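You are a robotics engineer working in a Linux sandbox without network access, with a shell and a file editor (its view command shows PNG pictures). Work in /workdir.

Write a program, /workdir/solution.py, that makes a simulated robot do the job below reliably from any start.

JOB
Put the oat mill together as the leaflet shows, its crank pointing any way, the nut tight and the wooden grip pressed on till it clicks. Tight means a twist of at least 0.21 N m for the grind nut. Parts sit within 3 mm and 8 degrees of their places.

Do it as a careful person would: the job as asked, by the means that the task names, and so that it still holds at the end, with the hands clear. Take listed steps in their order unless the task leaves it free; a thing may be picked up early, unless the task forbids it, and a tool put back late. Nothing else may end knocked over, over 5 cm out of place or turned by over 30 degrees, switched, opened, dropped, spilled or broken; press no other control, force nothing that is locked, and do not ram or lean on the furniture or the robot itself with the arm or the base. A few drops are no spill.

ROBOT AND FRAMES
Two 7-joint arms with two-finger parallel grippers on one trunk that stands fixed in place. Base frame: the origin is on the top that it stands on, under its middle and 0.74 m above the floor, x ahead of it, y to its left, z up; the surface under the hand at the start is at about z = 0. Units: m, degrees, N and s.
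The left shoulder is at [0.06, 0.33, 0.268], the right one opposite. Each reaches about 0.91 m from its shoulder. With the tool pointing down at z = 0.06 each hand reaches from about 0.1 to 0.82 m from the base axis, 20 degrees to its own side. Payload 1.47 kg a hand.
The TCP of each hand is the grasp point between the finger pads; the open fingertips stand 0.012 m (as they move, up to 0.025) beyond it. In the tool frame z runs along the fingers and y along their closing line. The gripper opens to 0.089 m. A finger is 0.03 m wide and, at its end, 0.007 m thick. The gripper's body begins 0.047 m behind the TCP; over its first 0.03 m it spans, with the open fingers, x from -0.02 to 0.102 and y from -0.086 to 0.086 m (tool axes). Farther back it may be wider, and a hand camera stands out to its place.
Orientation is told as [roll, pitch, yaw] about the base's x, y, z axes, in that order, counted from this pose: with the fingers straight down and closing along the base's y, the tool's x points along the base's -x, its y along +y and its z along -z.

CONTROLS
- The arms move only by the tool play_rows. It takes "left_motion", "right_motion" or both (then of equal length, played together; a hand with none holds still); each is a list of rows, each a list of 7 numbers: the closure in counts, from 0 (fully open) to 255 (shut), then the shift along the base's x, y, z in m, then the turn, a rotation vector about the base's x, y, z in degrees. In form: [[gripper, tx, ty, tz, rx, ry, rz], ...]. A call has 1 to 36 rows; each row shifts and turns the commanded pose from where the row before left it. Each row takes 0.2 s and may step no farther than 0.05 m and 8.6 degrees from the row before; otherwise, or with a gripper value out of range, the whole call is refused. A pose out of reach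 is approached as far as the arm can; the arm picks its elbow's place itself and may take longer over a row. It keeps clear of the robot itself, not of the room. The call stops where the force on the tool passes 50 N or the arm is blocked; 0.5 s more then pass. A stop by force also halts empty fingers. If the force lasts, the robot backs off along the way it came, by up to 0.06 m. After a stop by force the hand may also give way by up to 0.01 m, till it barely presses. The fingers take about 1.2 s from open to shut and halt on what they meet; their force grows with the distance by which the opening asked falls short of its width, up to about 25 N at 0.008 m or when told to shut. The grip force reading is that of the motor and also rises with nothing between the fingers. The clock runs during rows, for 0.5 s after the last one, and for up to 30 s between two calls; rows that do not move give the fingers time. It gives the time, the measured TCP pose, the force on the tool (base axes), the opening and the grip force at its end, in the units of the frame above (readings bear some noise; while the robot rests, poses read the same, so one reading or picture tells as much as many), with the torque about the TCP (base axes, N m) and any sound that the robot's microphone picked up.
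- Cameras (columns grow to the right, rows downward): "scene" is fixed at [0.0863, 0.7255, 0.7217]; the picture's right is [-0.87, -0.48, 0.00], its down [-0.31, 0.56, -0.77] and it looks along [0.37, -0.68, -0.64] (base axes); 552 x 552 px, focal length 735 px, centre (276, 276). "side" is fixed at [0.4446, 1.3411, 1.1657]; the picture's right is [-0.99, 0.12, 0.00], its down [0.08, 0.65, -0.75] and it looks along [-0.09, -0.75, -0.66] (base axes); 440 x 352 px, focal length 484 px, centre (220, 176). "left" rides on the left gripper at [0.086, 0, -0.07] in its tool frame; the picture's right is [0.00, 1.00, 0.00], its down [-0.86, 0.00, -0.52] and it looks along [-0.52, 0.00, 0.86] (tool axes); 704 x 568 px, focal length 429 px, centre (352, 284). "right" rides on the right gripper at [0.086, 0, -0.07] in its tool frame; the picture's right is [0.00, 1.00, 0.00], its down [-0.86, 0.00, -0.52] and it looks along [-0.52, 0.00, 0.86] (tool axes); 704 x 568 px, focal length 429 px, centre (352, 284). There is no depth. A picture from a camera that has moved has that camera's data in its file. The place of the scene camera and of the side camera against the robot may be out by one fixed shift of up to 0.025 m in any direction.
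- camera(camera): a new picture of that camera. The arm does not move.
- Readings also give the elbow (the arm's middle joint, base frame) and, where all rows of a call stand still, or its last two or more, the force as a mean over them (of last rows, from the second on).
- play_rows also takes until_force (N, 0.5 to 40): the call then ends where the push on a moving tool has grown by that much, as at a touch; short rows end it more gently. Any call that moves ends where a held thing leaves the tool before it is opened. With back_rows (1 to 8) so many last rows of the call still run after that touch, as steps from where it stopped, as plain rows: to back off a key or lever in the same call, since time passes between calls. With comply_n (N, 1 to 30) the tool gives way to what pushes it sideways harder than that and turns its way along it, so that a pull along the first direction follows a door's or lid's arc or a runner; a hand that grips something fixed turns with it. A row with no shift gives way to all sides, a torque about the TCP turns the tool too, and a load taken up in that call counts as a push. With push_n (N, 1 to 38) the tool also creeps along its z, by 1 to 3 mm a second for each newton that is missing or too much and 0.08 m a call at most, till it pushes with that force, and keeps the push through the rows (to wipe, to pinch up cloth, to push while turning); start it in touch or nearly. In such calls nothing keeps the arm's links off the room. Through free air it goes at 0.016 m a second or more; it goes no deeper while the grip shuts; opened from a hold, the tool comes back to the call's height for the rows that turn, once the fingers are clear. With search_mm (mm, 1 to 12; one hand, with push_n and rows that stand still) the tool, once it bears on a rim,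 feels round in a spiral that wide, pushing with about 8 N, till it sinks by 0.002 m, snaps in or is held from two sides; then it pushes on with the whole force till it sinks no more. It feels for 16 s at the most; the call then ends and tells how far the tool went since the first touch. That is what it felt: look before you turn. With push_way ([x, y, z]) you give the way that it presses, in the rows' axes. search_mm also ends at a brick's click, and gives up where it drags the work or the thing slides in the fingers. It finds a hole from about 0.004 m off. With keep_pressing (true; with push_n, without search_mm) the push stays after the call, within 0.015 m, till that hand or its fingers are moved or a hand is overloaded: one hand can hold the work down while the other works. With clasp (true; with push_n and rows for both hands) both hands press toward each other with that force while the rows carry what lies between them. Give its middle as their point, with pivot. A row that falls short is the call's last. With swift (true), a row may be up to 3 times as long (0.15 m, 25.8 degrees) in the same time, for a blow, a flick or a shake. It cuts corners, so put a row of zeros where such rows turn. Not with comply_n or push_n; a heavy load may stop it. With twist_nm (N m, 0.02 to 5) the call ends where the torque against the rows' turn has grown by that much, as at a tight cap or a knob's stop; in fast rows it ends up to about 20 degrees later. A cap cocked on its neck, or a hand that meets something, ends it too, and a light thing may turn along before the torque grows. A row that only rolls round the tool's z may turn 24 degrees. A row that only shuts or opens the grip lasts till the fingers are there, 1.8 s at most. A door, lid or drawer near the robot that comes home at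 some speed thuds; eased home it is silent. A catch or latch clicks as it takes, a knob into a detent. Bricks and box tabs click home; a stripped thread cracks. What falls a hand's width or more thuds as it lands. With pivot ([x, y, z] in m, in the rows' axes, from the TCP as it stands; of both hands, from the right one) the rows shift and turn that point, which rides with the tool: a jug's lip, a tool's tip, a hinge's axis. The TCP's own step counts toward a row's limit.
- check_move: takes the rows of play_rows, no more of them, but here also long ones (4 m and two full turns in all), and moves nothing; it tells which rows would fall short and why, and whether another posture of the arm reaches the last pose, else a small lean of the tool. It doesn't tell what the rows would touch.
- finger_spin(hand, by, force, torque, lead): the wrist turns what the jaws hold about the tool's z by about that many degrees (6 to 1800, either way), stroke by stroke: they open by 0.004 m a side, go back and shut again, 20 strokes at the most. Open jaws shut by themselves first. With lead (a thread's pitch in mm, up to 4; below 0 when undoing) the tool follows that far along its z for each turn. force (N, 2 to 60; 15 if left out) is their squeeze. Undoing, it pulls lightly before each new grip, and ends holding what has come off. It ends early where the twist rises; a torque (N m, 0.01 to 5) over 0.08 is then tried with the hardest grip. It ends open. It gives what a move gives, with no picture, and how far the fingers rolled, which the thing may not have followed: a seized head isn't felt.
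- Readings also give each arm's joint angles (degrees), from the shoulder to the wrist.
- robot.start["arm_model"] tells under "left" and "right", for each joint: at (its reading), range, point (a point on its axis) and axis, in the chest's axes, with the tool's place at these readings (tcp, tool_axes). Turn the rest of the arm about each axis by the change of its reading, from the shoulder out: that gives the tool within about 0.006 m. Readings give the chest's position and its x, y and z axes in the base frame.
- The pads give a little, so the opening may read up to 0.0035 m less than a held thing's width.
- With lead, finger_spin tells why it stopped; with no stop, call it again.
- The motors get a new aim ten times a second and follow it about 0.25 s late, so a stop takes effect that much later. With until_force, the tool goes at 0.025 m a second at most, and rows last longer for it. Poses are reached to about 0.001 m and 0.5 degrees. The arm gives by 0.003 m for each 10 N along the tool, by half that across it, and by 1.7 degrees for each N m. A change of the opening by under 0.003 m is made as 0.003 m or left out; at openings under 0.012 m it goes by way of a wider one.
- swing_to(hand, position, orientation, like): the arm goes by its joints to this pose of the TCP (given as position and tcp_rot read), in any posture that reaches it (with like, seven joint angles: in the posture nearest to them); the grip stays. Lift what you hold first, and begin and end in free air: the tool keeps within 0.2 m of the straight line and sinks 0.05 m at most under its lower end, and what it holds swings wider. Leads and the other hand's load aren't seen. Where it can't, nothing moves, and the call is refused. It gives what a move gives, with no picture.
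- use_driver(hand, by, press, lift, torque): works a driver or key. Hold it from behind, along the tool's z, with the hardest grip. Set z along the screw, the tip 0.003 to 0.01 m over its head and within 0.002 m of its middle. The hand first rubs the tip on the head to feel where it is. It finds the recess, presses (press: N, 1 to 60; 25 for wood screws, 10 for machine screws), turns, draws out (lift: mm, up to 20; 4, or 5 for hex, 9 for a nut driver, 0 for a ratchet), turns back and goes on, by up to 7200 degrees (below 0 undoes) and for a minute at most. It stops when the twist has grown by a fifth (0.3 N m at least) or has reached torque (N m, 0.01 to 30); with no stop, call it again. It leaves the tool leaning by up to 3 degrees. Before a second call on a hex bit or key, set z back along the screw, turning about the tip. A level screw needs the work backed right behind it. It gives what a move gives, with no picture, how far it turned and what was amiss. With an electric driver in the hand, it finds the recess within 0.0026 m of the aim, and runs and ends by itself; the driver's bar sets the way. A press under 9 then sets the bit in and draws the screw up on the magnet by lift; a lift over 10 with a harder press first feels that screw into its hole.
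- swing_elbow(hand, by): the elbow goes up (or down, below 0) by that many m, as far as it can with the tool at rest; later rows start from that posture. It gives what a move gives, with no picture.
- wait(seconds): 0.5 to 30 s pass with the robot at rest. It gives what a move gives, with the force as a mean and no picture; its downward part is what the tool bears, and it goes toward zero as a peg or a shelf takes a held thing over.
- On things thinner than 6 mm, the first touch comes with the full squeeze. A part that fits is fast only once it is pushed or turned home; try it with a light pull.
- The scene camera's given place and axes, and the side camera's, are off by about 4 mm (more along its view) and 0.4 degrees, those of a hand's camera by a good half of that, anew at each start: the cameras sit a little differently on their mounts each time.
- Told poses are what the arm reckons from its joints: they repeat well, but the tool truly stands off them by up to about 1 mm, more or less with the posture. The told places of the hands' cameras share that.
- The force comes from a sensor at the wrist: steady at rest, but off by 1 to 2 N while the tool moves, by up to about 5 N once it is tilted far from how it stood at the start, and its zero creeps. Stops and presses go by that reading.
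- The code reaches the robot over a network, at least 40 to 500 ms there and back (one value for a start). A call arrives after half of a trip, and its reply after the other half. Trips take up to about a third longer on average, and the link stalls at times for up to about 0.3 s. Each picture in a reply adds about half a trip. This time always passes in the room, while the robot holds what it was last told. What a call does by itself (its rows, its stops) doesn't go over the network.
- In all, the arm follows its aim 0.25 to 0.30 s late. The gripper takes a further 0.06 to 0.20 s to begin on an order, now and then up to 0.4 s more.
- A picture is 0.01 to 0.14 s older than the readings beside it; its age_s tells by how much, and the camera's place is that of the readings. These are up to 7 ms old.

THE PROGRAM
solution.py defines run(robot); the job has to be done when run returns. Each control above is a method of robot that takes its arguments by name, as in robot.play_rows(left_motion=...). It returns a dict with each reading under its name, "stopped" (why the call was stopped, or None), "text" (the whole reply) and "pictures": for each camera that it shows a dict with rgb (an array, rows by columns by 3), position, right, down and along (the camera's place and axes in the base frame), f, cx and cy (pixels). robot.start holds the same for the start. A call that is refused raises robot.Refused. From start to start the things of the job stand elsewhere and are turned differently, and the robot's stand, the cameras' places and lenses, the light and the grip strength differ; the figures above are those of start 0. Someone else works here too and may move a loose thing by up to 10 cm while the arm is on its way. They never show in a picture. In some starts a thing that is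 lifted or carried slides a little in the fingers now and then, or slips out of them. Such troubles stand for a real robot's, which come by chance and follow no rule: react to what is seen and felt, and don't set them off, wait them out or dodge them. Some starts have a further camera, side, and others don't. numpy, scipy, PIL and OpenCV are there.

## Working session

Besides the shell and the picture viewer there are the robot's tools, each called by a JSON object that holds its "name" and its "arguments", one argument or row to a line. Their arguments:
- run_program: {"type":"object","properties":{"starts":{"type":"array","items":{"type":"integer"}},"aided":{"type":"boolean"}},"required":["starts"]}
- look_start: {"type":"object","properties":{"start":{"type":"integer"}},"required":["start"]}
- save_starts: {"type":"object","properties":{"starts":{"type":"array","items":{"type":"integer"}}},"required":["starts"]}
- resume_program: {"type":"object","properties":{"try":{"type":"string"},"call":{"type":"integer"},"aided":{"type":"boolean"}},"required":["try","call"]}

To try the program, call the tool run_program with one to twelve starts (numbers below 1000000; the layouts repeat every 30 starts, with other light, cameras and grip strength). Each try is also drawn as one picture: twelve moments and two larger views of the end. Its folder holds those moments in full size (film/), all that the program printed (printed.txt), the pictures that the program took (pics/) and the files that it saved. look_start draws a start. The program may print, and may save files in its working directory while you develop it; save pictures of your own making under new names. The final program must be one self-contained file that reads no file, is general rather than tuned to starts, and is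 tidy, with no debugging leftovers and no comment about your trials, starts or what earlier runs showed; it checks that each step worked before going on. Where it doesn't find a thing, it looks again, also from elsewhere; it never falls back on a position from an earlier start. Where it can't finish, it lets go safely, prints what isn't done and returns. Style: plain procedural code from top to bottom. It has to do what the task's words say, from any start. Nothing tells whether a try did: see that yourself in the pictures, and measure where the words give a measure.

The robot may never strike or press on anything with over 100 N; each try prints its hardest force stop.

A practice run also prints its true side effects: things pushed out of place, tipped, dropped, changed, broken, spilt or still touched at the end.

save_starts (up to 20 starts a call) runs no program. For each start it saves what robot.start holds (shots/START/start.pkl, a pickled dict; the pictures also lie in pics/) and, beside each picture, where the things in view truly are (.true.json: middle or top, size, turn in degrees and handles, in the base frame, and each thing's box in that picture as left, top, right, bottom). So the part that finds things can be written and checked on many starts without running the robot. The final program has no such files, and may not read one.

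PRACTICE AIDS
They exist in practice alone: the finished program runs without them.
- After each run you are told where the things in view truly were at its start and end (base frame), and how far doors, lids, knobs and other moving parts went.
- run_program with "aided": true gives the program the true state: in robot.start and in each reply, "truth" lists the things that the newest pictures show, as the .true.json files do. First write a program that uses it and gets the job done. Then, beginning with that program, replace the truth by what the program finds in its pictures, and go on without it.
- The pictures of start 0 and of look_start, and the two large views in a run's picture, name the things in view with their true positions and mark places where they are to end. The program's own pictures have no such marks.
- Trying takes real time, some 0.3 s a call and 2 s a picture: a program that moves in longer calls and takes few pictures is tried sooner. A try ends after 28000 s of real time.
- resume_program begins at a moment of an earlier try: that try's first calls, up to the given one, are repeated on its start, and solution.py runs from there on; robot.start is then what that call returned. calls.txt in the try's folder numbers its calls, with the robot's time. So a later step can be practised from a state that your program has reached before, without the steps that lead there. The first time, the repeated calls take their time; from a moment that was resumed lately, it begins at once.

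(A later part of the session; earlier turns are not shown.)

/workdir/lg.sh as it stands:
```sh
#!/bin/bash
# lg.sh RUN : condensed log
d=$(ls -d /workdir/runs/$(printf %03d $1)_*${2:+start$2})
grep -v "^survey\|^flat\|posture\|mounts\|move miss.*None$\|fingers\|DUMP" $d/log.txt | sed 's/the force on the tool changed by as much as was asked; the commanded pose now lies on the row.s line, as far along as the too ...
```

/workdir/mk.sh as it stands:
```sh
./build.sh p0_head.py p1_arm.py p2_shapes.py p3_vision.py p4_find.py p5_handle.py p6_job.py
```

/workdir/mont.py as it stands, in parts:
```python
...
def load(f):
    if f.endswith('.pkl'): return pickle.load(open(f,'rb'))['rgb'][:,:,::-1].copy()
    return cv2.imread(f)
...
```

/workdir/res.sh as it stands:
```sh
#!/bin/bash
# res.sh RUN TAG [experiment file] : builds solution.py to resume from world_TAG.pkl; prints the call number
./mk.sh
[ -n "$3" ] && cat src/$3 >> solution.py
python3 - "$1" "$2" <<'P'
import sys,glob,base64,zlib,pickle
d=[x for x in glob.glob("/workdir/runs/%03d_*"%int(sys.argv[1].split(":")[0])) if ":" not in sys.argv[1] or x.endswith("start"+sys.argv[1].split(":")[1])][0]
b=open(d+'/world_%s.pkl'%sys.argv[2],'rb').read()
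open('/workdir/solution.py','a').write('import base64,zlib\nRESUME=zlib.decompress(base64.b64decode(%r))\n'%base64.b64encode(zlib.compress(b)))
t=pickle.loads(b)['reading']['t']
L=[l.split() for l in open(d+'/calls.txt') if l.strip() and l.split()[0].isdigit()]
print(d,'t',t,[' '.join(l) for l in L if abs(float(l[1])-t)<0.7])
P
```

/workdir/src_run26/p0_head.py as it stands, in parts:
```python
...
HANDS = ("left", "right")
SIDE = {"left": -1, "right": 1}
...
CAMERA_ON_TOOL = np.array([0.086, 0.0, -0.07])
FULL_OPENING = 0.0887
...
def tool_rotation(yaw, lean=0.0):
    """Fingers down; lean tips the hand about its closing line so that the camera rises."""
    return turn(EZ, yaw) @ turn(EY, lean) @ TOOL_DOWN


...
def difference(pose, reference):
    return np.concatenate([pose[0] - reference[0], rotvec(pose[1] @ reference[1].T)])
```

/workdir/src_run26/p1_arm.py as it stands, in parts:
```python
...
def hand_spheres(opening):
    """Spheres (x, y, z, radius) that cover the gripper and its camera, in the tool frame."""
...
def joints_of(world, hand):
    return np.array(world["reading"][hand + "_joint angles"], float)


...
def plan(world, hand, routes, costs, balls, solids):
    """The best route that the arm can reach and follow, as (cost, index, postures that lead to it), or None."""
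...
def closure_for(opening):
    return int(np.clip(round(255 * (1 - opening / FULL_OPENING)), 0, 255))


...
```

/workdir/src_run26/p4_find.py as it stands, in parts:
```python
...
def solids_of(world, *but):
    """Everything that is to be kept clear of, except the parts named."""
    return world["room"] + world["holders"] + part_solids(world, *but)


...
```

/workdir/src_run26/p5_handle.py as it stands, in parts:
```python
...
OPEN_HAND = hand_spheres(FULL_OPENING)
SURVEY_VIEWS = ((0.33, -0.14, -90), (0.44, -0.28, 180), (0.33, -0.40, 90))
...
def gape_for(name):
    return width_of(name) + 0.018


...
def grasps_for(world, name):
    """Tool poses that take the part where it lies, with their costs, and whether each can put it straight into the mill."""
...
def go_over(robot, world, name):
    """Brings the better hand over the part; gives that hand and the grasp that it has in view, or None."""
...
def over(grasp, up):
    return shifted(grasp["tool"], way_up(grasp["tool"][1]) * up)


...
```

```bash
cd /workdir && cat pic.py; python3 pic.py 26:8 43 44 50 53; python3 - <<'E'
import json,glob
for s in range(30):
    T={}
    for f in glob.glob('/workdir/shots/%d/pics/*.true.json'%s):
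        j=json.load(open(f))
        for t in (j if isinstance(j,list) else j.get('things',[])): T[t['name']]=t
    out=[]
    for n,t in T.items():
        if 'centre' in t and any(k in n for k in ('collar','nut','stone','hopper','pan','grip','sleeve','crank')):
            c=t['centre']; d=((c[0]-0.06)**2+(abs(c[1])-0.33)**2)**.5
            if d<0.17 or (t.get('tilt') or 0)>3 and 'grip' not in n: out.append('%s(%.3f,%.3f) d%.3f t%s'%(n.split()[-1] if 'stone' not in n else n.split()[1],c[0],c[1],d,t.get('tilt')))
    print(s,out)
E
```

```text
# pic.py RUN n n n : montage of saved pictures
import sys,glob,pickle,cv2,numpy as np
d=[x for x in glob.glob("/workdir/runs/%03d_*"%int(sys.argv[1].split(":")[0])) if ":" not in sys.argv[1] or x.endswith("start"+sys.argv[1].split(":")[1])][0]
ims=[]
for n in sys.argv[2:]:
    im=cv2.imdecode(pickle.load(open(d+'/s%03d.pkl'%int(n),'rb'))['rgb'],1)[:,:,::-1].copy()
    cv2.putText(im,n,(5,20),0,0.7,(0,0,255),2); ims.append(im)
c=2 if len(ims)<5 else 3
while len(ims)%c and len(ims)>1: ims.append(ims[0]*0)
im=np.vstack([np.hstack(ims[i:i+c]) for i in range(0,len(ims),c)])
if c==3: im=cv2.resize(im,None,fx=.67,fy=.67,interpolation=cv2.INTER_AREA)
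cv2.imwrite('/workdir/v/a.png',im)
0 ['runner(0.244,0.258) d0.198 t11', 'nut(0.264,-0.322) d0.204 t44']
1 ['runner(0.198,0.300) d0.141 t0', 'collar(0.101,-0.243) d0.096 t0', 'nut(0.190,-0.276) d0.141 t0']
2 ['runner(0.280,0.233) d0.240 t20']
3 ['pan(0.451,0.335) d0.391 t9', 'bed(0.213,0.131) d0.251 t16', 'collar(0.183,-0.327) d0.123 t0', 'nut(0.211,-0.243) d0.174 t15']
4 []
5 ['nut(0.262,-0.316) d0.202 t36']
6 ['bed(0.209,0.146) d0.237 t13', 'runner(0.186,0.230) d0.161 t0', 'nut(0.211,-0.286) d0.157 t17']
7 []
8 ['runner(0.141,0.224) d0.133 t0', 'collar(0.167,-0.348) d0.109 t40', 'nut(0.213,-0.305) d0.155 t0']
9 ['runner(0.265,0.304) d0.207 t18', 'collar(0.172,-0.256) d0.134 t0']
10 ['bed(0.139,0.222) d0.134 t0', 'runner(0.218,0.305) d0.160 t0', 'collar(0.166,-0.288) d0.114 t37']
11 ['nut(0.221,-0.260) d0.176 t46']
12 ['runner(0.191,0.370) d0.137 t0']
13 ['runner(0.214,0.249) d0.174 t15', 'nut(0.191,-0.296) d0.135 t0']
14 ['runner(0.265,0.316) d0.205 t17']
15 ['hopper(0.307,-0.392) d0.255 t26', 'collar(0.283,-0.186) d0.265 t48']
16 ['bed(0.210,0.135) d0.246 t15']
17 ['runner(0.133,0.211) d0.140 t0', 'collar(0.168,-0.365) d0.114 t41', 'nut(0.217,-0.368) d0.162 t0']
18 []
19 ['collar(0.152,-0.345) d0.093 t0']
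20 ['nut(0.252,-0.228) d0.217 t16']
21 ['pan(0.473,0.266) d0.418 t10', 'runner(0.199,0.234) d0.169 t0', 'collar(0.162,-0.237) d0.138 t0', 'nut(0.165,-0.292) d0.112 t0']
22 ['bed(0.159,0.200) d0.163 t15', 'nut(0.126,-0.249) d0.104 t0', 'grip(0.220,-0.285) d0.166 t90']
23 ['runner(0.205,0.103) d0.269 t11', 'collar(0.153,-0.399) d0.116 t0']
24 []
25 []
26 ['collar(0.219,-0.282) d0.166 t45']
27 ['runner(0.199,0.287) d0.145 t0', 'collar(0.218,-0.370) d0.163 t46']
28 ['collar(0.214,-0.294) d0.158 t33']
29 ['collar(0.194,-0.331) d0.134 t0', 'nut(0.265,-0.316) d0.205 t54']
```

View /workdir/v/a.png

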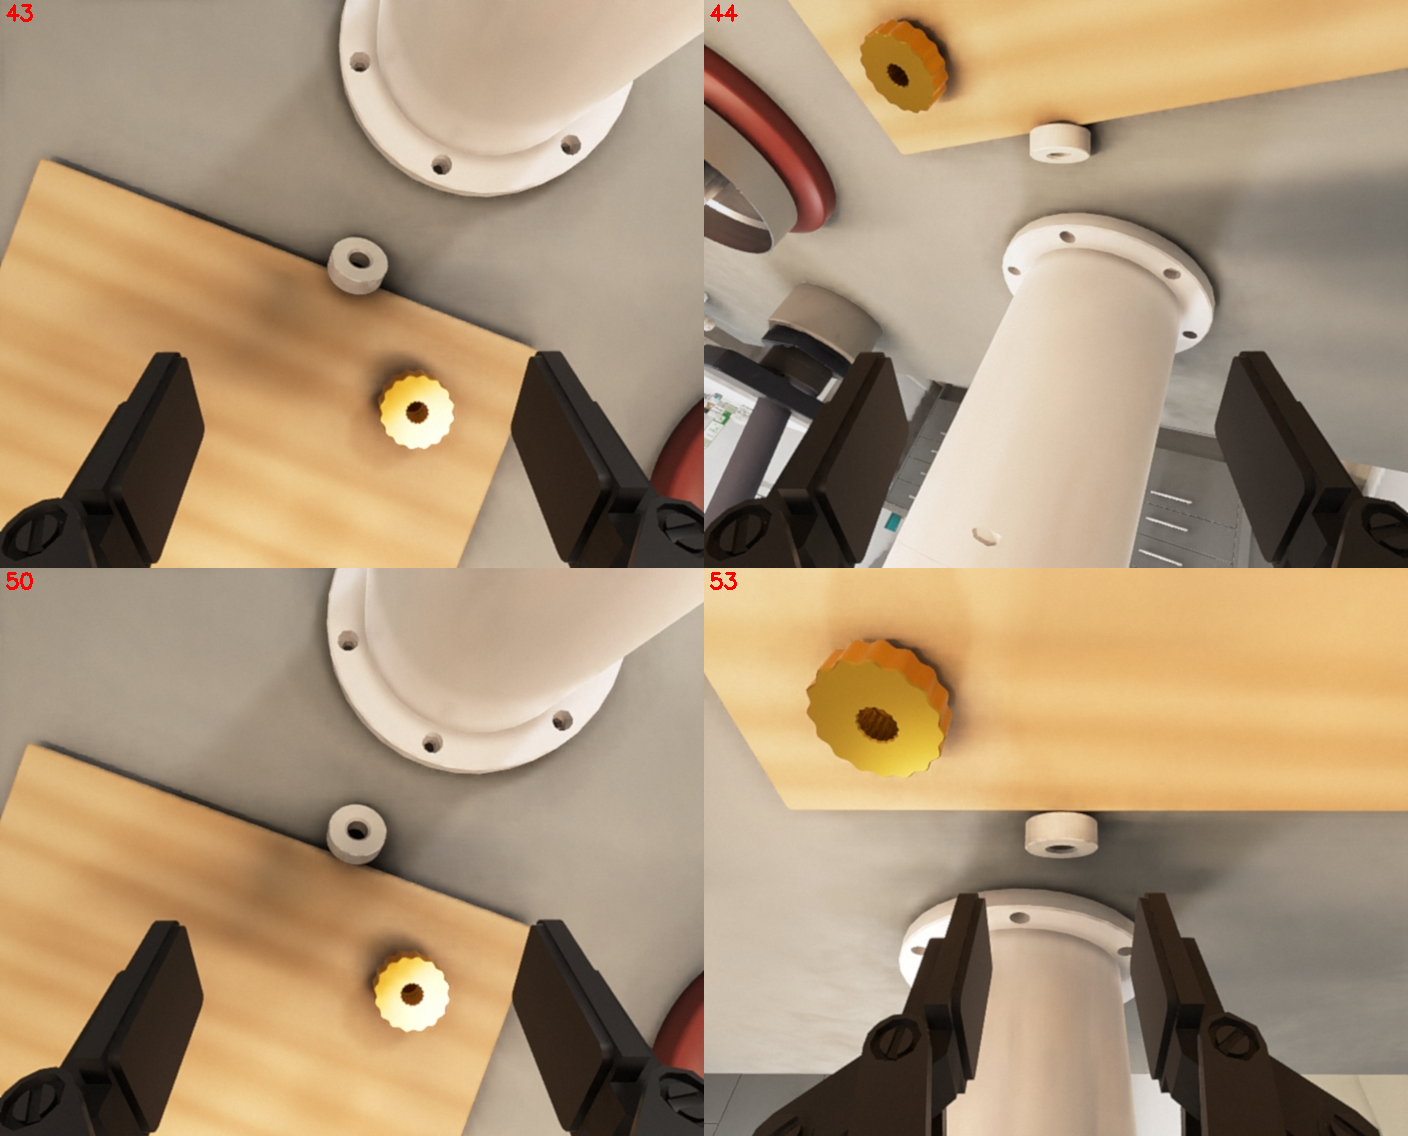

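```bash
cd /workdir && cat > t_b.py <<'E'
exec(open('off.py').read())
import time
w=pickle.load(open('runs/026_start8/world_collar.pkl','rb'))
print({h:joints_of(w,h).round() for h in HANDS}, w['model']['left']['range'])
name='collar'
print(w['poses'][name])
grasps=grasps_for(w,name)
lift=0.085
routes = [[over(grasp, up) for up in (lift, lift / 2, 0)] for grasp in grasps]
costs, solids = np.array([grasp["cost"] for grasp in grasps]), solids_of(w)
for g in sorted(grasps,key=lambda g:g['cost'])[:25]: print(g['kind'],round(g['cost'],2),g['direct'],g['tool'][1][:,2].round(2),g['tool'][1][:,0].round(2),g['gape'])
# park right
def parked(w,hand,view):
    x,y,yaw=view
    rotations = [tool_rotation(SIDE[hand] * (yaw + off), 18) for off in (0, -10, 10, -25, 25)]
    routes = [[(np.array([x, SIDE[hand] * y, 0.42]) - R @ CAMERA_ON_TOOL, R)] for R in rotations]
    p=plan(w,hand,routes,np.array([0,0,0,.5,.5]),OPEN_HAND,solids)
    return p[2][-1]
w['reading']=dict(w['reading'])
q=parked(w,'right',SURVEY_VIEWS[2]); print('park',q.round())
w['reading']['right_joint angles']=q
for op in (FULL_OPENING,gape_for(name)):
    t=time.time();p=plan(w,'left',routes,costs,hand_spheres(op),solids);print(p and (p[0],grasps[p[1]]['kind'],p[2]),time.time()-t)
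E
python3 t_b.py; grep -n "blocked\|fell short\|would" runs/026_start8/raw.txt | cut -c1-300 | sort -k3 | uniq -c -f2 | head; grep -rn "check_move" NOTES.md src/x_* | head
```

```text
{'left': array([ 11., -35.,   1., 132., -16.,  89., 112.]), 'right': array([ 59., -44.,  -2., 154.,  -2.,  70.,  92.])} [[-175.  175.]
 [-116.  118.]
 [-175.  175.]
 [  -3.  181.]
 [-175.  175.]
 [ -95.  178.]
 [-175.  175.]]
(array([ 0.171 , -0.3486,  0.0085]), array([[-0.753 ,  0.0106, -0.6579],
       [-0.001 , -0.9999, -0.015 ],
       [-0.658 , -0.0107,  0.7529]]))
(180, 5, True) 2.35 True [ 0.59  0.01 -0.81] [-0.81 -0.   -0.59] 0.041999999999999996
(180, 10, True) 2.44 True [ 0.52  0.01 -0.86] [-0.86 -0.   -0.52] 0.041999999999999996
(0, 0, True) 2.47 True [ 0.66  0.01 -0.75] [0.75 0.   0.66] 0.041999999999999996
(0, -5, True) 2.48 True [ 0.59  0.01 -0.81] [0.81 0.   0.59] 0.041999999999999996
(180, 15, True) 2.66 True [ 0.44  0.01 -0.9 ] [-0.9  -0.   -0.44] 0.041999999999999996
(0, -10, True) 2.69 True [ 0.52  0.01 -0.86] [0.86 0.   0.52] 0.041999999999999996
(0, 5, True) 2.85 True [ 0.72  0.02 -0.69] [ 0.69 -0.    0.72] 0.041999999999999996
(195, 5, True) 2.85 True [ 0.59 -0.01 -0.81] [-0.78 -0.26 -0.57] 0.041999999999999996
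(15, 0, True) 2.87 True [ 0.66  0.01 -0.75] [0.72 0.26 0.64] 0.041999999999999996
(195, 10, True) 2.87 True [ 0.52 -0.03 -0.85] [-0.83 -0.26 -0.5 ] 0.041999999999999996
(180, 20, True) 2.88 True [ 0.36  0.01 -0.93] [-0.93 -0.01 -0.36] 0.041999999999999996
(165, 5, True) 2.89 True [ 0.59  0.04 -0.81] [-0.78  0.26 -0.56] 0.041999999999999996
(165, 10, True) 2.91 True [ 0.52  0.06 -0.85] [-0.83  0.25 -0.49] 0.041999999999999996
(15, -5, True) 2.97 True [ 0.59 -0.01 -0.81] [0.78 0.26 0.57] 0.041999999999999996
(195, 15, True) 3.0 True [ 0.45 -0.05 -0.89] [-0.87 -0.25 -0.42] 0.041999999999999996
(345, -5, True) 3.02 True [ 0.59  0.04 -0.81] [ 0.78 -0.26  0.56] 0.041999999999999996
(345, 0, True) 3.02 True [ 0.66  0.01 -0.75] [ 0.73 -0.26  0.63] 0.041999999999999996
(0, -15, True) 3.03 True [ 0.44  0.01 -0.9 ] [0.9  0.   0.44] 0.041999999999999996
(15, -10, True) 3.12 True [ 0.52 -0.03 -0.85] [0.83 0.26 0.5 ] 0.041999999999999996
(165, 15, True) 3.15 True [ 0.45  0.08 -0.89] [-0.88  0.25 -0.42] 0.041999999999999996
(345, -10, True) 3.16 True [ 0.52  0.06 -0.85] [ 0.83 -0.25  0.49] 0.041999999999999996
(180, 25, True) 3.18 True [ 0.28  0.01 -0.96] [-0.96 -0.01 -0.28] 0.041999999999999996
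(0, 10, True) 3.24 True [ 0.78  0.01 -0.63] [ 0.63 -0.    0.78] 0.041999999999999996
(195, 20, True) 3.28 True [ 0.37 -0.07 -0.93] [-0.91 -0.25 -0.34] 0.041999999999999996
(15, 5, True) 3.31 True [ 0.72  0.04 -0.69] [0.66 0.26 0.7 ] 0.041999999999999996
  posture right 0.19 0.0 [ 26. -45.  -8. 139. -23.  90. 102.] path 1
park [ 26. -45.  -8. 139. -23.  90. 102.]
  posture left 15.51 13.78 [ 36.  42.  48. 104. -19.  25. 106.] path 3
(np.float64(15.510059107588095), (30, -60, True), [array([ 20.321 , -34.9732,   9.8906, 119.3019, -26.8457,  53.8159, 115.4366]), array([ 25.9964,  17.8814,  43.9052, 115.4167, -27.2389,  22.5862, 111.3692]), array([ 35.9019,  41.5742,  47.7849, 104.0158, -19.213 ,  25.4739, 106.1969])]) 0.7600464820861816
  posture left 15.51 13.78 [ 36.  42.  48. 104. -19.  25. 106.] path 3
(np.float64(15.510059107588095), (30, -60, True), [array([ 20.321 , -34.9732,   9.8906, 119.3019, -26.8457,  53.8159, 115.4366]), array([ 25.9964,  17.8814,  43.9052, 115.4167, -27.2389,  22.5862, 111.3692]), array([ 35.9019,  41.5742,  47.7849, 104.0158, -19.213 ,  25.4739, 106.1969])]) 0.6361687183380127
      1 13237:right hand out of reach, approached as far as the arm can: row 1 (row 1: the arm would meet the robot's body; short by 0.005 m and 3.0 degrees)
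      1 13733:right hand out of reach, approached as far as the arm can: row 1 (row 1: the arm would meet the robot's body; short by 0.005 m and 5.0 degrees)
      3 14399:right hand out of reach, approached as far as the arm can: row 1 (row 1: the arm would meet the robot's body; short by 0.006 m and 5.0 degrees)
      1 7656:right hand out of reach, approached as far as the arm can: row 1 (row 1: the arm would meet the robot's body; short by 0.007 m and 6.0 degrees)
      1 13756:right hand out of reach, approached as far as the arm can: row 1 (row 1: the arm would meet the robot's body; short by 0.008 m and 0.0 degrees)
      1 7679:right hand out of reach, approached as far as the arm can: row 1 (row 1: the arm would meet the robot's body; short by 0.009 m and 0.0 degrees)
      1 3920:right hand out of reach, approached as far as the arm can: row 1 (row 1: the arm would meet the robot's body; short by 0.011 m and 0.0 degrees)
      1 4242:right hand out of reach, approached as far as the arm can: row 1 (row 1: the arm would meet the robot's body; short by 0.012 m and 0.0 degrees)
      1 5514:right hand out of reach, approached as far as the arm can: row 2 (row 2: the arm would meet the robot's body; short by 0.003 m and 4.0 degrees)
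      1 11981:right hand out of reach, approached as far as the arm can: row 2 (row 2: the arm would meet the robot's body; short by 0.004 m and 5.0 degrees)
```

```bash
cd /workdir && grep -l check_move runs/*/calls.txt | head -3; grep -n "50 N\|hand on the\|passed" runs/026_start8/raw.txt | cut -c1-260 | head; grep -n "hand on the\|50 N" runs/026_start8/log.txt | head -5; tail -5 runs/026_start8/printed.txt
```

```text
runs/005_start24/calls.txt
561:stops so far: 1, the hardest at 50 N
562:stopped in row 2 (left hand): the force on the tool passed its limit at 50 N (the readings are from after the stop); the commanded pose is now the measured one
584:stops so far: 1, the hardest at 50 N
609:stops so far: 1, the hardest at 50 N
631:stops so far: 1, the hardest at 50 N
655:stops so far: 1, the hardest at 50 N
676:stops so far: 1, the hardest at 50 N
698:stops so far: 1, the hardest at 50 N
720:stops so far: 1, the hardest at 50 N
742:stops so far: 1, the hardest at 50 N
60:    SEARCH ['the left tool went since the first touch: [0.0005, 0.0016, -0.0002]', 'stops so far: 1, the hardest at 50 N', 'stopped in row 2 (left hand): the force on the tool passed its limit at 50 N (the readings are from after the stop); the commanded pose is now the measured one'] [ 201.3652 -115.6322   18.8681]
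100:    SEARCH ['the left tool went since the first touch: [-0.0007, 0.0013, -0.0798]', 'stops so far: 1, the hardest at 50 N'] [ 200.3494 -114.6078   89.0415]
425:    move miss [ 5.9  2.4 10.  -2.  14.  -1.3] stopped in row 2 (right hand): the arm was blocked (hand on the robot's body); the command
427:  at grasp stopped in row 2 (right hand): the arm was blocked (hand on the robot's body); the commanded pose is now the measured one 0.84 [ 1.1 -1.5 -1.1]
443:    move miss [ 7.5  0.5 14.5 -1.1 13.  -0.7] stopped in row 1 (right hand): the arm was blocked (hand on the robot's body); the command
Mishap: the fingers can't get round the white collar
Stopped, as the white collar is not in its place. Not done: white collar, grind nut, wooden grip.
```

```bash
cd /workdir && cat src/x_swing.py; cat build.sh
```

```text
def experiment(robot, world):
    hand = "left"; model = world["model"][hand]
    def sw(q, like=True, dz=0.0, tag=""):
        q = np.array(q, float); _, _, tcp, R = forward(model, q)
        angles = Rotation.from_matrix(R[0] @ TOOL_DOWN).as_euler("xyz", degrees=True)
        try:
            kw = {"like": q.tolist()} if like else {}
            take_reply(world, robot.swing_to(hand=hand, position=(tcp[0] + EZ * dz).tolist(), orientation=angles.tolist(), **kw))
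            print(tag, "OK ", q.round(), "->", joints_of(world, hand).round(), tcp[0].round(3), R[0][:, 2].round(2), opening_of(world, hand), world["reading"]["t"]); return True
        except robot.Refused as r:
            print(tag, "REF", q.round(), tcp[0].round(3), R[0][:, 2].round(2), r); return False
    q0 = joints_of(world, hand); mid = np.array([89.3, -19.5, -51.4, 128, 61.5, 6.7, 101.3]); goal = np.array([91., 16, -30, 106, -24, 66, 108])
    def back():
        sw(q0, tag="   back")
    for s in (0.15, 0.3, 0.5, 0.75, 1.0):
        sw(q0 + (mid - q0) * s, tag="part %.2f" % s) and back()
    sw(mid, like=False, tag="nolike") and back()
    for s in (0.5, 0.66, 0.8, 1.0):
        sw(q0 + (goal - q0) * s, tag="goal %.2f" % s) and back()
    for j, d in ((4, -45), (4, 30), (5, 15), (5, 30), (5, 50), (1, 16), (3, -15)):
        sw(q0 + np.eye(7)[j] * d, tag="joint %d %d" % (j + 1, d)) and back()
    for s in np.linspace(0.1, 1, 10):
        sw(q0 + (goal - q0) * s, tag="steps %.2f" % s)
#!/bin/bash
cd /workdir/src; cat "$@" > ../solution.py; python3 -m py_compile ../solution.py
```

```bash
cd /workdir && W=230 ./lg.sh 26 8 | sed -n 1,75p | grep -v "picture"
```

```text
===== pan t 26.0
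 grasp pan left (60, 30, True) direct True 2.97 of 447 total 3.3 [ 25. -27. 6. 163. -36. 51. 115.] 0.0887
 look at pan 0.82 [346.8 276.3 10. ] [-0. -0. 1.] -179.8 moved 0.7 ERR [-0.2 0.3 0. ] tilt 0/0
 look at pan 0.85 [346.4 275.7 9.8] [ 0. -0. 1.] -179.8 moved 0.7 ERR [-0.6 -0.3 -0.2] tilt 0/0
 at grasp None 0.84 [-0.1 -0.6 -0.4]
 closed 0.0393 [ 0.1 -0.7 0.1] hold [-10.6353 0. 35.9353] was y 0.40122065791250994
 lifted 0.0393 [-0.2 -0.6 -2.6]
 fitting room 0.0011 lean 30.0
 in hand 0.0 0.8 [0.0368 0.3502 1.2984] [ 0.074 -0.7698 0.2932]
 mill [(0.37, array([ 0.6, -0.4, 0. ])), (0.27, array([ 0.6, -0.4, 0. ]))]
 aim stand 0.27 [ 200.6874 -116.5278 0.2016] [ 0.119 -0.0228 0.2094] -0.0 -0.0
 lower 0.1132 None [-0.4 1.3 -1.3] [ 200.4273 -116.6932 61.7007]
 lower 0.011 r7: TOUCH [ 0.1 1.2 -1.2] [ 200.6273 -116.2932 54.4007]
 SEARCH ['the left tool went since the first touch: [0.0005, 0.0016, -0.0002]', 'stops so far: 1, the hardest at 50 N', 'r2: the force on the tool passed its limit at 50 N (the readings are from after the stop)'] [ 201.3652 -115.6
 lower 0.0039 r3: TOUCH [ 0. 1.2 -1. ] [ 201.1181 -116.1621 19.1686]
 mill [(0.97, array([ 0.4, 1. , -0. ])), (0.87, array([ 0.4, 1. , -0. ]))]
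 on shaft [(0.67, 18.0), (0.66, 17.4)]
 look at pan 0.67 [ 201.2 -115.6 18. ] [0. 0. 1.] 0.0 moved 1.2 ERR [-0.8 0.4 -0. ] tilt 0/0
===== bed t 111.6
 grasp bed left (45, 30, True) direct True 2.14 of 424 total 2.53 [ 55. -27. -19. 163. 29. 50. -116.] 0.0887
 look at bed 0.98 [206.3 88.3 10.1] [-0. -0. 1.] -0.0 moved 1.1 ERR [0.3 0.3 0.1] tilt 0/0
 look at bed 0.98 [206.3 88.2 10.3] [-0. -0. 1.] -0.0 moved 0.2 ERR [0.3 0.2 0.3] tilt 0/0
 at grasp None 0.96 [-0.2 1.2 0.7]
 closed 0.056 [0.1 1.3 1. ] hold [-4.1617 0. 28.2501] was y -0.1456745487369432
 lifted 0.056 [-0.3 1.2 -0.5]
 fitting room 0.0073 lean 29.9
 in hand 0.0 0.83 [0.1665 0.3514 0.4975] [ 0.0033 -0.1941 0.0034]
 mill [(0.78, array([0.2, 0. , 0. ])), (0.68, array([0.2, 0. , 0. ]))]
 aim stand 0.51 [ 201.3557 -115.6235 0.2714] [ 0.1374 -0.16 0.2793] 0.0 -0.0
 lower 0.011 r7: TOUCH [0. 2.1 0.7] [ 201.2068 -115.7848 168.8343]
 SEARCH ['the left tool went since the first touch: [-0.0007, 0.0013, -0.0798]', 'stops so far: 1, the hardest at 50 N'] [ 200.3494 -114.6078 89.0415]
 lower 0.029 None [-0.1 0.8 -0.5] [ 200.4494 -114.5078 59.7415]
 lower 0.0067 r7: TOUCH [-0.1 1.1 0.4] [ 200.5494 -114.7078 56.4415]
 mill [(0.98, array([-0.3, 0.4, 0. ])), (0.88, array([-0.3, 0.4, 0. ]))]
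 on shaft [(0.77, 56.0), (0.76, 56.5)]
 look at bed 0.77 [ 200.8 -115.1 56. ] [-0. -0. 1.] -0.0 moved 0.7 ERR [-0.2 -0.1 0. ] tilt 0/0
===== sleeve t 166.7
 grasp sleeve right (90, 0, True) direct True 0.35 of 79 total 0.53 [-39. -24. 18. 150. 9. 53. 62.] 0.0887
 look at sleeve 1.0 [ 367.7 -445.3 10. ] [0. 0. 1.] 1.6 moved 1.6 ERR [-0.3 -0.3 -0.5] tilt 0/0
 look at sleeve 0.99 [ 367.7 -445.1 10. ] [-0. 0. 1.] 1.0 moved 0.2 ERR [-0.3 -0.1 -0.5] tilt 0/0
 at grasp None 0.97 [ 0.6 -0.2 0.1]
 closed 0.014 [ 0.8 -0.1 0.3] hold [-0.0405 0. 68.3821] was y 0.072595942156084
 lifted 0.014 [ 0.4 -0.4 -0.7]
 fitting room 0.004 lean 0.1
 in hand 0.0 0.92 [0.0717 0.5604 0.7339] [-0.2644 -0.0024 -0.0905]
 mill [(0.89, array([ 1.2, -0.5, 0. ])), (0.79, array([ 1.2, -0.5, 0. ]))]
 aim stand 0.48 [ 202.0614 -115.8275 0.3941] [-0.2726 -0.1386 0.4019] -0.0 0.0
 lower 0.011 None [ 0.4 -0.5 -0.7] [ 202.1876 -115.7388 162.0575]
 lower 0.0841 None [ 0.3 -0.4 -1.1] [ 201.5876 -116.1388 77.4575]
 lower 0.0065 r6: TOUCH [ 0.2 -0.2 0.1] [ 201.8466 -115.9366 74.7558]
 mill [(0.85, array([ 0.3, -0.1, -0. ])), (0.76, array([ 0.3, -0.1, -0. ]))]
```

```bash
cd /workdir && for s in 0 3 5; do echo "#### $s"; W=200 ./lg.sh 26 $s | grep -v picture | grep -B4 -A1 "SEARCH\|MISHAP" | grep -v "^--\|  mill\|on shaft" | sed 's/stops so far[^]]*//' ; done | cut -c1-170 | head -90
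```

```text
#### 0
 in hand 0.15 0.54 [-0.6279 0.2703 0.6848] [-0.0053 -0.1799 -0.0073]
 mill [(0.78, array([0.4, 0.3, 0. ])), (0.68, array([0.5, 0.3, 0. ]))]
 aim stand 0.51 [413.3753 -16.9214 0.6058] [0.0755 0.2621 0.3656] -0.0 -0.0
 lower 0.011 r8: TOUCH [-2.3 -1.4 -1. ] [412.4247 -17.5275 167.8541]
 SEARCH [] [413.2217 -17.4804 89.6007]
 lower 0.0296 None [ 0.2 -3.5 1. ] [413.2217 -17.5804 59.3007]
 mill [(0.72, array([1.3, 1. , 0. ])), (0.64, array([2.3, 2.3, 0. ]))]
 aim sleeve 0.44 [413.6633 -18.3404 74.1585] [0.0605 0.5222 0.1585] 38.9 48.0
 lower 0.0283 None [ 0.4 0.4 -1.7] [414.4127 -18.2732 147.1188]
 lower 0.011 r7: TOUCH [ 0.1 1.6 -0.8] [413.6898 -18.5143 140.611 ]
 SEARCH ['the left tool went since the first touch: [-0.0002, 0.0007, -0.0662]', 'r2: it sank and bears again, or is held from two sides'] [412.961 -18.2078 74.4119]
 lower 0.0034 r4: TOUCH [0.1 0.5 0.4] [413.2008 -18.0234 74.3114]
 mill [(0.92, array([1.5, 0.4, 0. ])), (0.78, array([ 2.4, -0.1, -0. ]))]
 aim sleeve 0.58 [414.8994 -18.0634 73.9982] [-0.1316 -0.7243 -0.0018] 39.8 38.9
 lower 0.0281 None [ 0. -0.2 -1.5] [415.2654 -17.7154 146.8599]
 lower 0.011 r8: TOUCH [-0.8 -0.6 -0.1] [415.0748 -18.0773 138.8594]
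 SEARCH ['the right tool went since the first touch: [-0.0002, -0.0007, -0.0428]', 'r2: it sank and bears again, or is held from two sides'] [414.9702 -18.2344 96.0606]
 lower 0.0031 r4: TOUCH [-0.1 -0.3 0.2] [414.9702 -18.2344 96.0606]
 mill [(0.85, array([-0. , 0.9, 0. ])), (0.75, array([-0. , 0.9, -0. ]))]
 aim sleeve 0.58 [415.3392 -17.3715 73.7643] [ 0.6048 0.4109 -0.2357] 40.4 39.8
 lower 0.028 None [-0.1 -0.4 -0.4] [415.4162 -16.7521 146.549 ]
 lower 0.011 r7: TOUCH [-0.6 -0.5 -0.1] [415.3162 -16.8521 139.949 ]
 SEARCH ['the right tool went since the first touch: [-0.0008, -0.001, -0.0116]', 'r2: it sank and bears again, or is held from two sides'] [414.8644 -17.8013 128.3555]
 lower 0.0034 r4: TOUCH [ 0. -0.4 0.1] [415.0644 -17.6013 128.3555]
 in hand 0.15 0.7 [ 1.3379 1.1224 -0.6189] [-0.0104 0.1873 0.0132]
 mill [(0.88, array([0.3, 0.3, 0. ])), (0.77, array([ 0.2, 0.3, -0. ]))]
 aim stand 0.69 [414.7005 -17.2819 0.8766] [-0.1496 0.1618 0.6364] -0.0 -0.0
 lower 0.011 r7: TOUCH [-0.4 -0.4 -0.2] [414.7062 -17.4043 168.1737]
 SEARCH ['the right tool went since the first touch: [-0.0009, -0.001, -0.0243]', 'r2: it sank and bears again, or is held from two sides'] [413.9294 -17.9326 144.0793]
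 lower 0.0031 r4: TOUCH [-0.2 -0.3 0.4] [414.2294 -17.7326 144.0793]
 in hand 0.15 0.7 [ 2.4358 -0.5402 -1.7084] [-0.0181 -0.7319 -0.0749]
 mill [(0.85, array([-0.4, -0.1, 0. ])), (0.74, array([-0.3, -0. , 0. ]))]
 aim stand 0.64 [414.2151 -18.0306 1.0339] [-0.2089 -0.159 0.7936] -0.0 -0.0
 lower 0.011 r7: TOUCH [-0.3 0.4 -0.7] [414.0951 -17.8178 168.6878]
 SEARCH ['the left tool went since the first touch: [-0.0009, 0.0006, -0.0084]', 'r2: it sank and bears again, or is held from two sides'] [413.5289 -17.4517 160.2821]
 lower 0.006 r3: TOUCH [ 0. -0.4 -0.3] [413.5289 -17.4517 160.2821]
 in hand 0.15 0.48 [ 3.945 0.3035 -6.1235] [-0.0249 5.8231 0.3488]
 mill [(0.88, array([ 0.4, -1.1, 0. ])), (0.77, array([ 0.4, -1. , 0. ]))]
 aim crank 0.73 [415.0929 -18.9363 128.1281] [0.2788 0.5755 0.1281] -50.3 -49.0
 lower 0.011 r10: TOUCH [-1.1 -0.1 -0.4] [456.9121 -69.6562 149.974 ]
 SEARCH ['the right tool went since the first touch: [-0.0001, 0.0012, 0.0]', 'r2: it sank and bears again, or is held from two sides'] [456.8544 -67.8635 134.0776]
 lower 0.0021 r3: TOUCH [-0.4 -0.5 0.1] [456.8933 -67.6787 134.077 ]
#### 3
 mill [(0.74, array([ 0.5, -0.6, 0. ])), (0.63, array([ 0.5, -0.7, 0. ]))]
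 aim sleeve 0.62 [282.3072 -60.4039 74.0283] [ 0.1315 -0.581 0.0283] 55.6 63.8
 lower 0.0278 None [-0.3 -0.2 -1.6] [281.7742 -60.7004 146.4395]
 lower 0.011 r8: TOUCH [-0.1 -0.3 -1.3] [281.9742 -61.1004 138.4395]
 SEARCH ['the left tool went since the first touch: [0.0, 0.002, -0.0018]'] [282.1319 -59.5735 72.6844]
 lower 0.002 r2: TOUCH [-0.4 0.2 0.7] [282.0639 -59.5366 72.6067]
 mill [(0.98, array([-0.6, 1.1, 0. ])), (0.88, array([-0.6, 1.1, 0. ]))]
 aim sleeve 0.54 [280.7108 -57.9105 74.2095] [-0.2802 1.1035 0.2095] 53.8 55.6
 lower 0.0281 None [-0.2 0.3 -1.5] [280.3618 -57.6942 146.5493]
 lower 0.011 r6: TOUCH [-0.3 -0.1 -0.2] [280.1618 -57.7942 140.5493]
 SEARCH ['the right tool went since the first touch: [0.0001, -0.0005, -0.0429]', 'r2: it sank and bears again, or is held from two sides'] [280.3866 -57.8104 97.4626]
 lower 0.0045 r4: TOUCH [-0.5 0.2 0.1] [280.4913 -57.7091 97.4626]
 in hand 0.15 0.75 [-0.2795 -0.3931 -1.4325] [ 0.0414 6.5599 -0.5336]
 mill [(0.81, array([-0.7, -1.5, 0. ])), (0.84, array([-1.1, -3. , 0. ]))]
 aim crank 0.7 [279.9656 -60.7382 128.5616] [-0.2114 0.682 0.5616] -39.7 -36.8
 lower 0.011 r9: TOUCH [-0.6 0. -0.2] [ 330.7529 -102.1137 150.0008]
 SEARCH ['the right tool went since the first touch: [-0.0013, -0.0002, 0.0001]', 'r2: it sank and bears again, or is held from two sides'] [ 330.0424 -101.6796 135.5133]
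 lower 0.0035 r4: TOUCH [ 0. -0.1 0.8] [ 330.1415 -101.3781 135.6133]
#### 5
 in hand 0.0 0.39 [-0.0979 0.2039 0.0931] [-0.0705 0.5237 0.1509]
 in hand 0.05 0.46 [-2.4779 0.3783 -1.3374] [-0.4401 7.023 6.0744]
 mill [(0.5, array([0.2, 0.9, 0. ])), (0.41, array([ 2. , 0.4, -0. ]))]
 fitting room -0.0063 lean 22.8
MISHAP the flour pan can't be put on with this hold
 in hand 0.0 0.49 [0.0338 0.4121 0.5288] [-0.134 0.0391 -0.0348]
 in hand 0.0 0.77 [-0.1256 1.4939 1.6575] [-0.0482 -0.1588 -0.0255]
 mill [(0.78, array([-0.4, 0.1, -0. ])), (0.68, array([-0.5, -0.1, -0. ]))]
 aim stand 0.6 [409.9466 -21.3931 1.4132] [-0.1685 -0.6616 -0.2091] 0.1 0.1
 lower 0.011 r4: TOUCH [ 0.2 -0.2 -1.3] [410.1542 -21.6594 170.5717]
 SEARCH ['the left tool went since the first touch: [-0.0007, 0.0016, -0.0801]'] [409.5804 -20.3362 90.2554]
 lower 0.0303 None [ 0.3 0.3 -1.2] [409.8286 -20.3375 59.6529]
 in hand 0.05 0.79 [ 1.0464 -0.1407 -0.4133] [ 0.0354 -3.7096 0.3764]
 mill [(0.78, array([-0. , 0.2, -0. ])), (0.68, array([ 0. , 0.1, -0. ]))]
 aim stand 0.59 [410.0226 -21.2994 1.6238] [ 0.08 -0.0979 0.0014] 0.1 0.1
 lower 0.011 r7: TOUCH [-0.2 0.9 -0.4] [410.2169 -21.2211 169.558 ]
 SEARCH ['the left tool went since the first touch: [-0.0006, 0.0015, -0.08]'] [409.7259 -20.4133 89.9998]
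 lower 0.03 None [ 0.1 0.2 -0.8] [409.6259 -20.2133 60.2998]
 in hand 0.0 0.91 [-0.084 0.7559 0.0713] [-0.1908 0.1197 -1.9368]
 mill [(0.77, array([-0.3, -1.4, -0. ])), (0.83, array([-0.4, -2.9, -0. ]))]
 aim stand 0.59 [410.1498 -24.5029 1.6602] [ 0.4917 -0.8126 0.0379] 0.2 0.1
 lower 0.011 r7: TOUCH [-1.2 1.1 -0.9] [409.6489 -23.2541 168.6364]
 SEARCH [] [409.5235 -22.7983 89.0413]
 lower 0.011 None [-2.8 3.2 -0.1] [409.2235 -22.9983 77.4413]
 mill [(0.67, array([ 0.3, 1.6, -0. ])), (0.66, array([ 0.4, 3.2, -0. ]))]
 aim sleeve 0.37 [410.5097 -22.0324 73.954 ] [ 0.2823 0.2853 -0.046 ] 52.7 48.4
 lower 0.028 None [ 0. -0.1 -0.7] [410.4723 -22.6096 147.4265]
```

```bash
cd /workdir && grep -n check_move runs/005_start24/calls.txt | head -3; grep -n -i -A6 "check" runs/005_start24/printed.txt | cut -c1-300 | head -40; grep -n -B1 -A8 "check_move" e*.py | head -40
```

```text
3:3 8.6 s check_move
4:4 8.7 s check_move
```

```bash
cd /workdir && cat > src/x_check.py <<'E'


def experiment(robot, world):
    name = "collar"
    for _ in range(3):
        hand, grasp = go_over(robot, world, name)
        for up in (0.04, 0.0, -0.03):
            change = difference(over(grasp, up), world["aim"][hand])
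            rows = [[closure_for(grasp["gape"]), *map(float, change[:3] / 8), *map(float, np.degrees(change[3:]) / 8)]] * 8
            r = robot.check_move(**{hand + "_motion": rows})
            print(hand, up, {k: v for k, v in r.items() if k != "pictures"})
        world["barred"][hand] += [joints_of(world, hand)]
E
./res.sh 26:8 collar x_check.py
```

```text
/workdir/runs/026_start8 t 413.3 ['184 413.3 s play_rows', '185 413.7 s camera']
```

{"name": "resume_program", "arguments": {
  "try": "runs/026_start8",
  "call": 185,
  "aided": true
}}

```text
start 8: the program ran to its end; ended at 459 s after 28 calls; force stops 1, the hardest at 50 N; side effects: none; picture: runs/027_start8/film.png
truly, at the start (base frame, m): mill stand middle [0.201, -0.116, 0.085], turned -153.0 degrees; flour pan middle [0.347, 0.276, 0.023], turned -157.0 degrees; grey bed stone middle [0.206, 0.088, 0.019], turned 137.0 degrees; square drive sleeve middle [0.368, -0.445, 0.044], turned -90.0 degrees; beige runner stone middle [0.141, 0.224, 0.011], turned 131.0 degrees; copper hopper middle [0.298, -0.344, 0.026], turned 51.0 degrees; black crank middle [0.368, -0.324, 0.033], turned -90.0 degrees; white collar middle [0.167, -0.348, 0.011], turned 41.0 degrees; grind nut middle [0.213, -0.305, 0.018], turned -90.0 degrees; wooden grip middle [0.405, -0.435, 0.023], turned 46.0 degrees; teal washcloth middle [0.255, -0.58, 0.023], its own corners [[0.25, -0.589, 0.003], [0.363, -0.602, 0.005], [0.304, -0.633, 0.036], [0.126, -0.607, 0.003]], 26% lying open; parts board middle [0.293, -0.375, 0.013], turned -90.0 degrees; oat mill leaflet middle [0.542, -0.143, 0.133], turned -88.0 degrees; parts board middle [0.293, 0.175, 0.005], turned -90.0 degrees
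truly, at the end (base frame, m): mill stand middle [0.201, -0.115, 0.085], turned -153.0 degrees; flour pan middle [0.202, -0.116, 0.031], turned 16.0 degrees; grey bed stone middle [0.201, -0.115, 0.065], turned 137.0 degrees; square drive sleeve middle [0.201, -0.116, 0.108], turned -32.0 degrees; beige runner stone middle [0.201, -0.116, 0.085], turned 150.0 degrees; copper hopper middle [0.201, -0.116, 0.112], turned 149.0 degrees; black crank middle [0.226, -0.131, 0.141], turned -32.0 degrees; white collar middle [0.167, -0.348, 0.011], turned 41.0 degrees; grind nut middle [0.213, -0.305, 0.018], turned -90.0 degrees; wooden grip middle [0.407, -0.43, 0.023], turned 71.0 degrees; parts board middle [0.293, -0.375, 0.013], turned -90.0 degrees; teal washcloth middle [0.255, -0.58, 0.023], its own corners [[0.25, -0.589, 0.003], [0.363, -0.602, 0.005], [0.304, -0.633, 0.036], [0.126, -0.607, 0.003]], 26% lying open; oat mill leaflet middle [0.542, -0.143, 0.133], turned -88.0 degrees
.0, 0.265]}]}
left -0.03 {'stopped': None, 'text': "left hand would fall short: row 1, 2, 3, 4, 5, 6, 7, 8 (row 1: the arm would meet the robot's body; short by 0.011 m and 0.0 degrees; another posture of the arm reaches the last pose)", 'left hand would fall short': "row 1, 2, 3, 4, 5, 6, 7, 8 (row 1: the arm would meet the robot's body; short by 0.011 m and 0.0 degrees; another posture of the arm reaches the last pose)", 'truth': [{'name': 'mill stand', 'centre': [0.201, -0.115, 0.085], 'size': [0.148, 0.148, 0.17], 'yaw': -153.0, 'tilt': 0, 'foot_top_z': [0.0, 0.17]}, {'name': 'flour pan', 'centre': [0.202, -0.116, 0.031], 'size': [0.124, 0.124, 0.026], 'yaw': 16.0, 'tilt': 0, 'foot_top_z': [0.018, 0.044]}, {'name': 'grey bed stone', 'centre': [0.201, -0.115, 0.065], 'size': [0.056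, 0.056, 0.018], 'yaw': 137.0, 'tilt': 0, 'foot_top_z': [0.056, 0.074]}, {'name': 'square drive sleeve', 'centre': [0.201, -0.116, 0.108], 'size': [0.014, 0.014, 0.067], 'yaw': -32.0, 'tilt': 0, 'foot_top_z': [0.074, 0.141]}, {'name': 'beige runner stone', 'centre': [0.201, -0.116, 0.085], 'size': [0.056, 0.056, 0.022], 'yaw': 150.0, 'tilt': 0, 'foot_top_z': [0.074, 0.096]}, {'name': 'copper hopper', 'centre': [0.201, -0.116, 0.112], 'size': [0.058, 0.058, 0.032], 'yaw': 149.0, 'tilt': 0, 'foot_top_z': [0.096, 0.128]}, {'name': 'black crank', 'centre': [0.226, -0.131, 0.141], 'size': [0.09, 0.032, 0.025], 'yaw': -32.0, 'tilt': 0, 'foot_top_z': [0.128, 0.153]}, {'name': 'white collar', 'centre': [0.167, -0.348, 0.011], 'size': [0.024, 0.024, 0.009], 'yaw': 41.0, 'tilt': 40, 'foot_top_z': [-0.003, 0.025]}, {'name': 'grind nut', 'centre': [0.213, -0.305, 0.018], 'size': [0.03, 0.03, 0.015], 'yaw': -90.0, 'tilt': 0, 'foot_top_z': [0.01, 0.025]}, {'name': 'wooden grip', 'centre': [0.407, -0.43, 0.023], 'size': [0.026, 0.026, 0.032], 'yaw': 71.0, 'tilt': 82, 'foot_top_z': [0.003, 0.042]}, {'name': 'parts board', 'centre': [0.293, -0.375, 0.013], 'size': [0.23, 0.24, 0.026], 'yaw': -90.0, 'tilt': 0, 'foot_top_z': [0.0, 0.026]}, {'name': 'teal washcloth', 'centre': [0.255, -0.58, 0.023], 'corners': [[0.36, -0.544, 0.028], [0.137, -0.562, 0.011], [0.126, -0.607, 0.003], [0.363, -0.602, 0.005]], 'top_z': 0.061, 'own_corners': [[0.25, -0.589, 0.003], [0.363, -0.602, 0.005], [0.304, -0.633, 0.036], [0.126, -0.607, 0.003]], 'lies_open': 0.26}, {'name': 'oat mill leaflet', 'centre': [0.542, -0.143, 0.133], 'size': [0.42, 0.193, 0.265], 'yaw': -88.0, 'tilt': 0, 'foot_top_z': [0.0, 0.265]}]}
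```

```bash
cd /workdir && sed "s/'truth'.*//" runs/027_start8/printed.txt | cut -c1-420; grep "grasp\|posture" runs/027_start8/log.txt | cut -c1-170
```

```text
left 0.04 {'stopped': None, 'text': "left hand would fall short: row 2, 3, 4, 5, 6, 7, 8 (row 2: the arm would meet the robot's body; short by 0.006 m and 0.0 degrees; no clear posture reaches the last pose from here; it does with the tool turned by [11.0, 24.0, -15.0] degrees about the base axes)", 'left hand would fall short': "row 2, 3, 4, 5, 6, 7, 8 (row 2: the arm would meet the robot's body; short by 0.006 m an
left 0.0 {'stopped': None, 'text': "left hand would fall short: row 1, 2, 3, 4, 5, 6, 7, 8 (row 1: the arm would meet the robot's body; short by 0.008 m and 0.0 degrees; no clear posture reaches the last pose from here; it does with the tool turned by [-14.0, 6.0, 0.0] degrees about the base axes)", 'left hand would fall short': "row 1, 2, 3, 4, 5, 6, 7, 8 (row 1: the arm would meet the robot's body; short by 0.008 m
left -0.03 {'stopped': None, 'text': "left hand would fall short: row 1, 2, 3, 4, 5, 6, 7, 8 (row 1: the arm would meet the robot's body; short by 0.012 m and 0.0 degrees; another posture of the arm reaches the last pose)", 'left hand would fall short': "row 1, 2, 3, 4, 5, 6, 7, 8 (row 1: the arm would meet the robot's body; short by 0.012 m and 0.0 degrees; another posture of the arm reaches the last pose)", 
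left 0.04 {'stopped': None, 'text': "left hand would fall short: row 2, 3, 4, 5, 6, 7, 8 (row 2: the arm would meet the robot's body; short by 0.006 m and 0.0 degrees; no clear posture reaches the last pose from here; it does with the tool turned by [11.0, 24.0, -15.0] degrees about the base axes)", 'left hand would fall short': "row 2, 3, 4, 5, 6, 7, 8 (row 2: the arm would meet the robot's body; short by 0.006 m an
left 0.0 {'stopped': None, 'text': "left hand would fall short: row 1, 2, 3, 4, 5, 6, 7, 8 (row 1: the arm would meet the robot's body; short by 0.008 m and 0.0 degrees; another posture of the arm reaches the last pose)", 'left hand would fall short': "row 1, 2, 3, 4, 5, 6, 7, 8 (row 1: the arm would meet the robot's body; short by 0.008 m and 0.0 degrees; another posture of the arm reaches the last pose)", 
left -0.03 {'stopped': None, 'text': "left hand would fall short: row 1, 2, 3, 4, 5, 6, 7, 8 (row 1: the arm would meet the robot's body; short by 0.011 m and 0.0 degrees; another posture of the arm reaches the last pose)", 'left hand would fall short': "row 1, 2, 3, 4, 5, 6, 7, 8 (row 1: the arm would meet the robot's body; short by 0.011 m and 0.0 degrees; another posture of the arm reaches the last pose)", 
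left 0.04 {'stopped': None, 'text': "left hand would fall short: row 2, 3, 4, 5, 6, 7, 8 (row 2: the arm would meet the robot's body; short by 0.006 m and 0.0 degrees; no clear posture reaches the last pose from here; it does with the tool turned by [11.0, 24.0, -15.0] degrees about the base axes)", 'left hand would fall short': "row 2, 3, 4, 5, 6, 7, 8 (row 2: the arm would meet the robot's body; short by 0.006 m an
left 0.0 {'stopped': None, 'text': "left hand would fall short: row 1, 2, 3, 4, 5, 6, 7, 8 (row 1: the arm would meet the robot's body; short by 0.008 m and 0.0 degrees; no clear posture reaches the last pose from here; it does with the tool turned by [-14.0, 6.0, 0.0] degrees about the base axes)", 'left hand would fall short': "row 1, 2, 3, 4, 5, 6, 7, 8 (row 1: the arm would meet the robot's body; short by 0.008 m
left -0.03 {'stopped': None, 'text': "left hand would fall short: row 1, 2, 3, 4, 5, 6, 7, 8 (row 1: the arm would meet the robot's body; short by 0.011 m and 0.0 degrees; another posture of the arm reaches the last pose)", 'left hand would fall short': "row 1, 2, 3, 4, 5, 6, 7, 8 (row 1: the arm would meet the robot's body; short by 0.011 m and 0.0 degrees; another posture of the arm reaches the last pose)", 
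  posture right 17.12 13.94 [ 11. -75. -63. 168. -35.  96.  18.] path 1
  posture right 17.62 14.44 [ 11. -75. -63. 168. -35.  96.  18.] path 1
  posture right 0.19 0.0 [ 26. -45.  -8. 139. -23.  90. 102.] path 1
  posture left 17.01 15.28 [ 36.  42.  48. 104. -19.  25. 106.] path 3
 grasp collar left (30, -60, True) direct False 13.78 of 102 total 17.01 [ 36.  42.  48. 104. -19.  25. 106.] 0.0887
  posture left 0.45 0.0 [  9. -35.   2. 132. -15.  89. 112.] path 3
  posture left 17.02 15.28 [ 55.  33.  27. 104.  13.  25.  84.] path 3
 grasp collar left (30, -60, True) direct False 13.78 of 102 total 17.02 [ 55.  33.  27. 104.  13.  25.  84.] 0.0887
  posture left 0.5 0.0 [ -7. -36.  14. 133.  -9.  87. 105.] path 1
  posture left 17.15 15.28 [ 83.  30.  -5. 102.  42.  31.  66.] path 1
 grasp collar left (30, -60, True) direct False 13.78 of 102 total 17.15 [ 83.  30.  -5. 102.  42.  31.  66.] 0.0887
```

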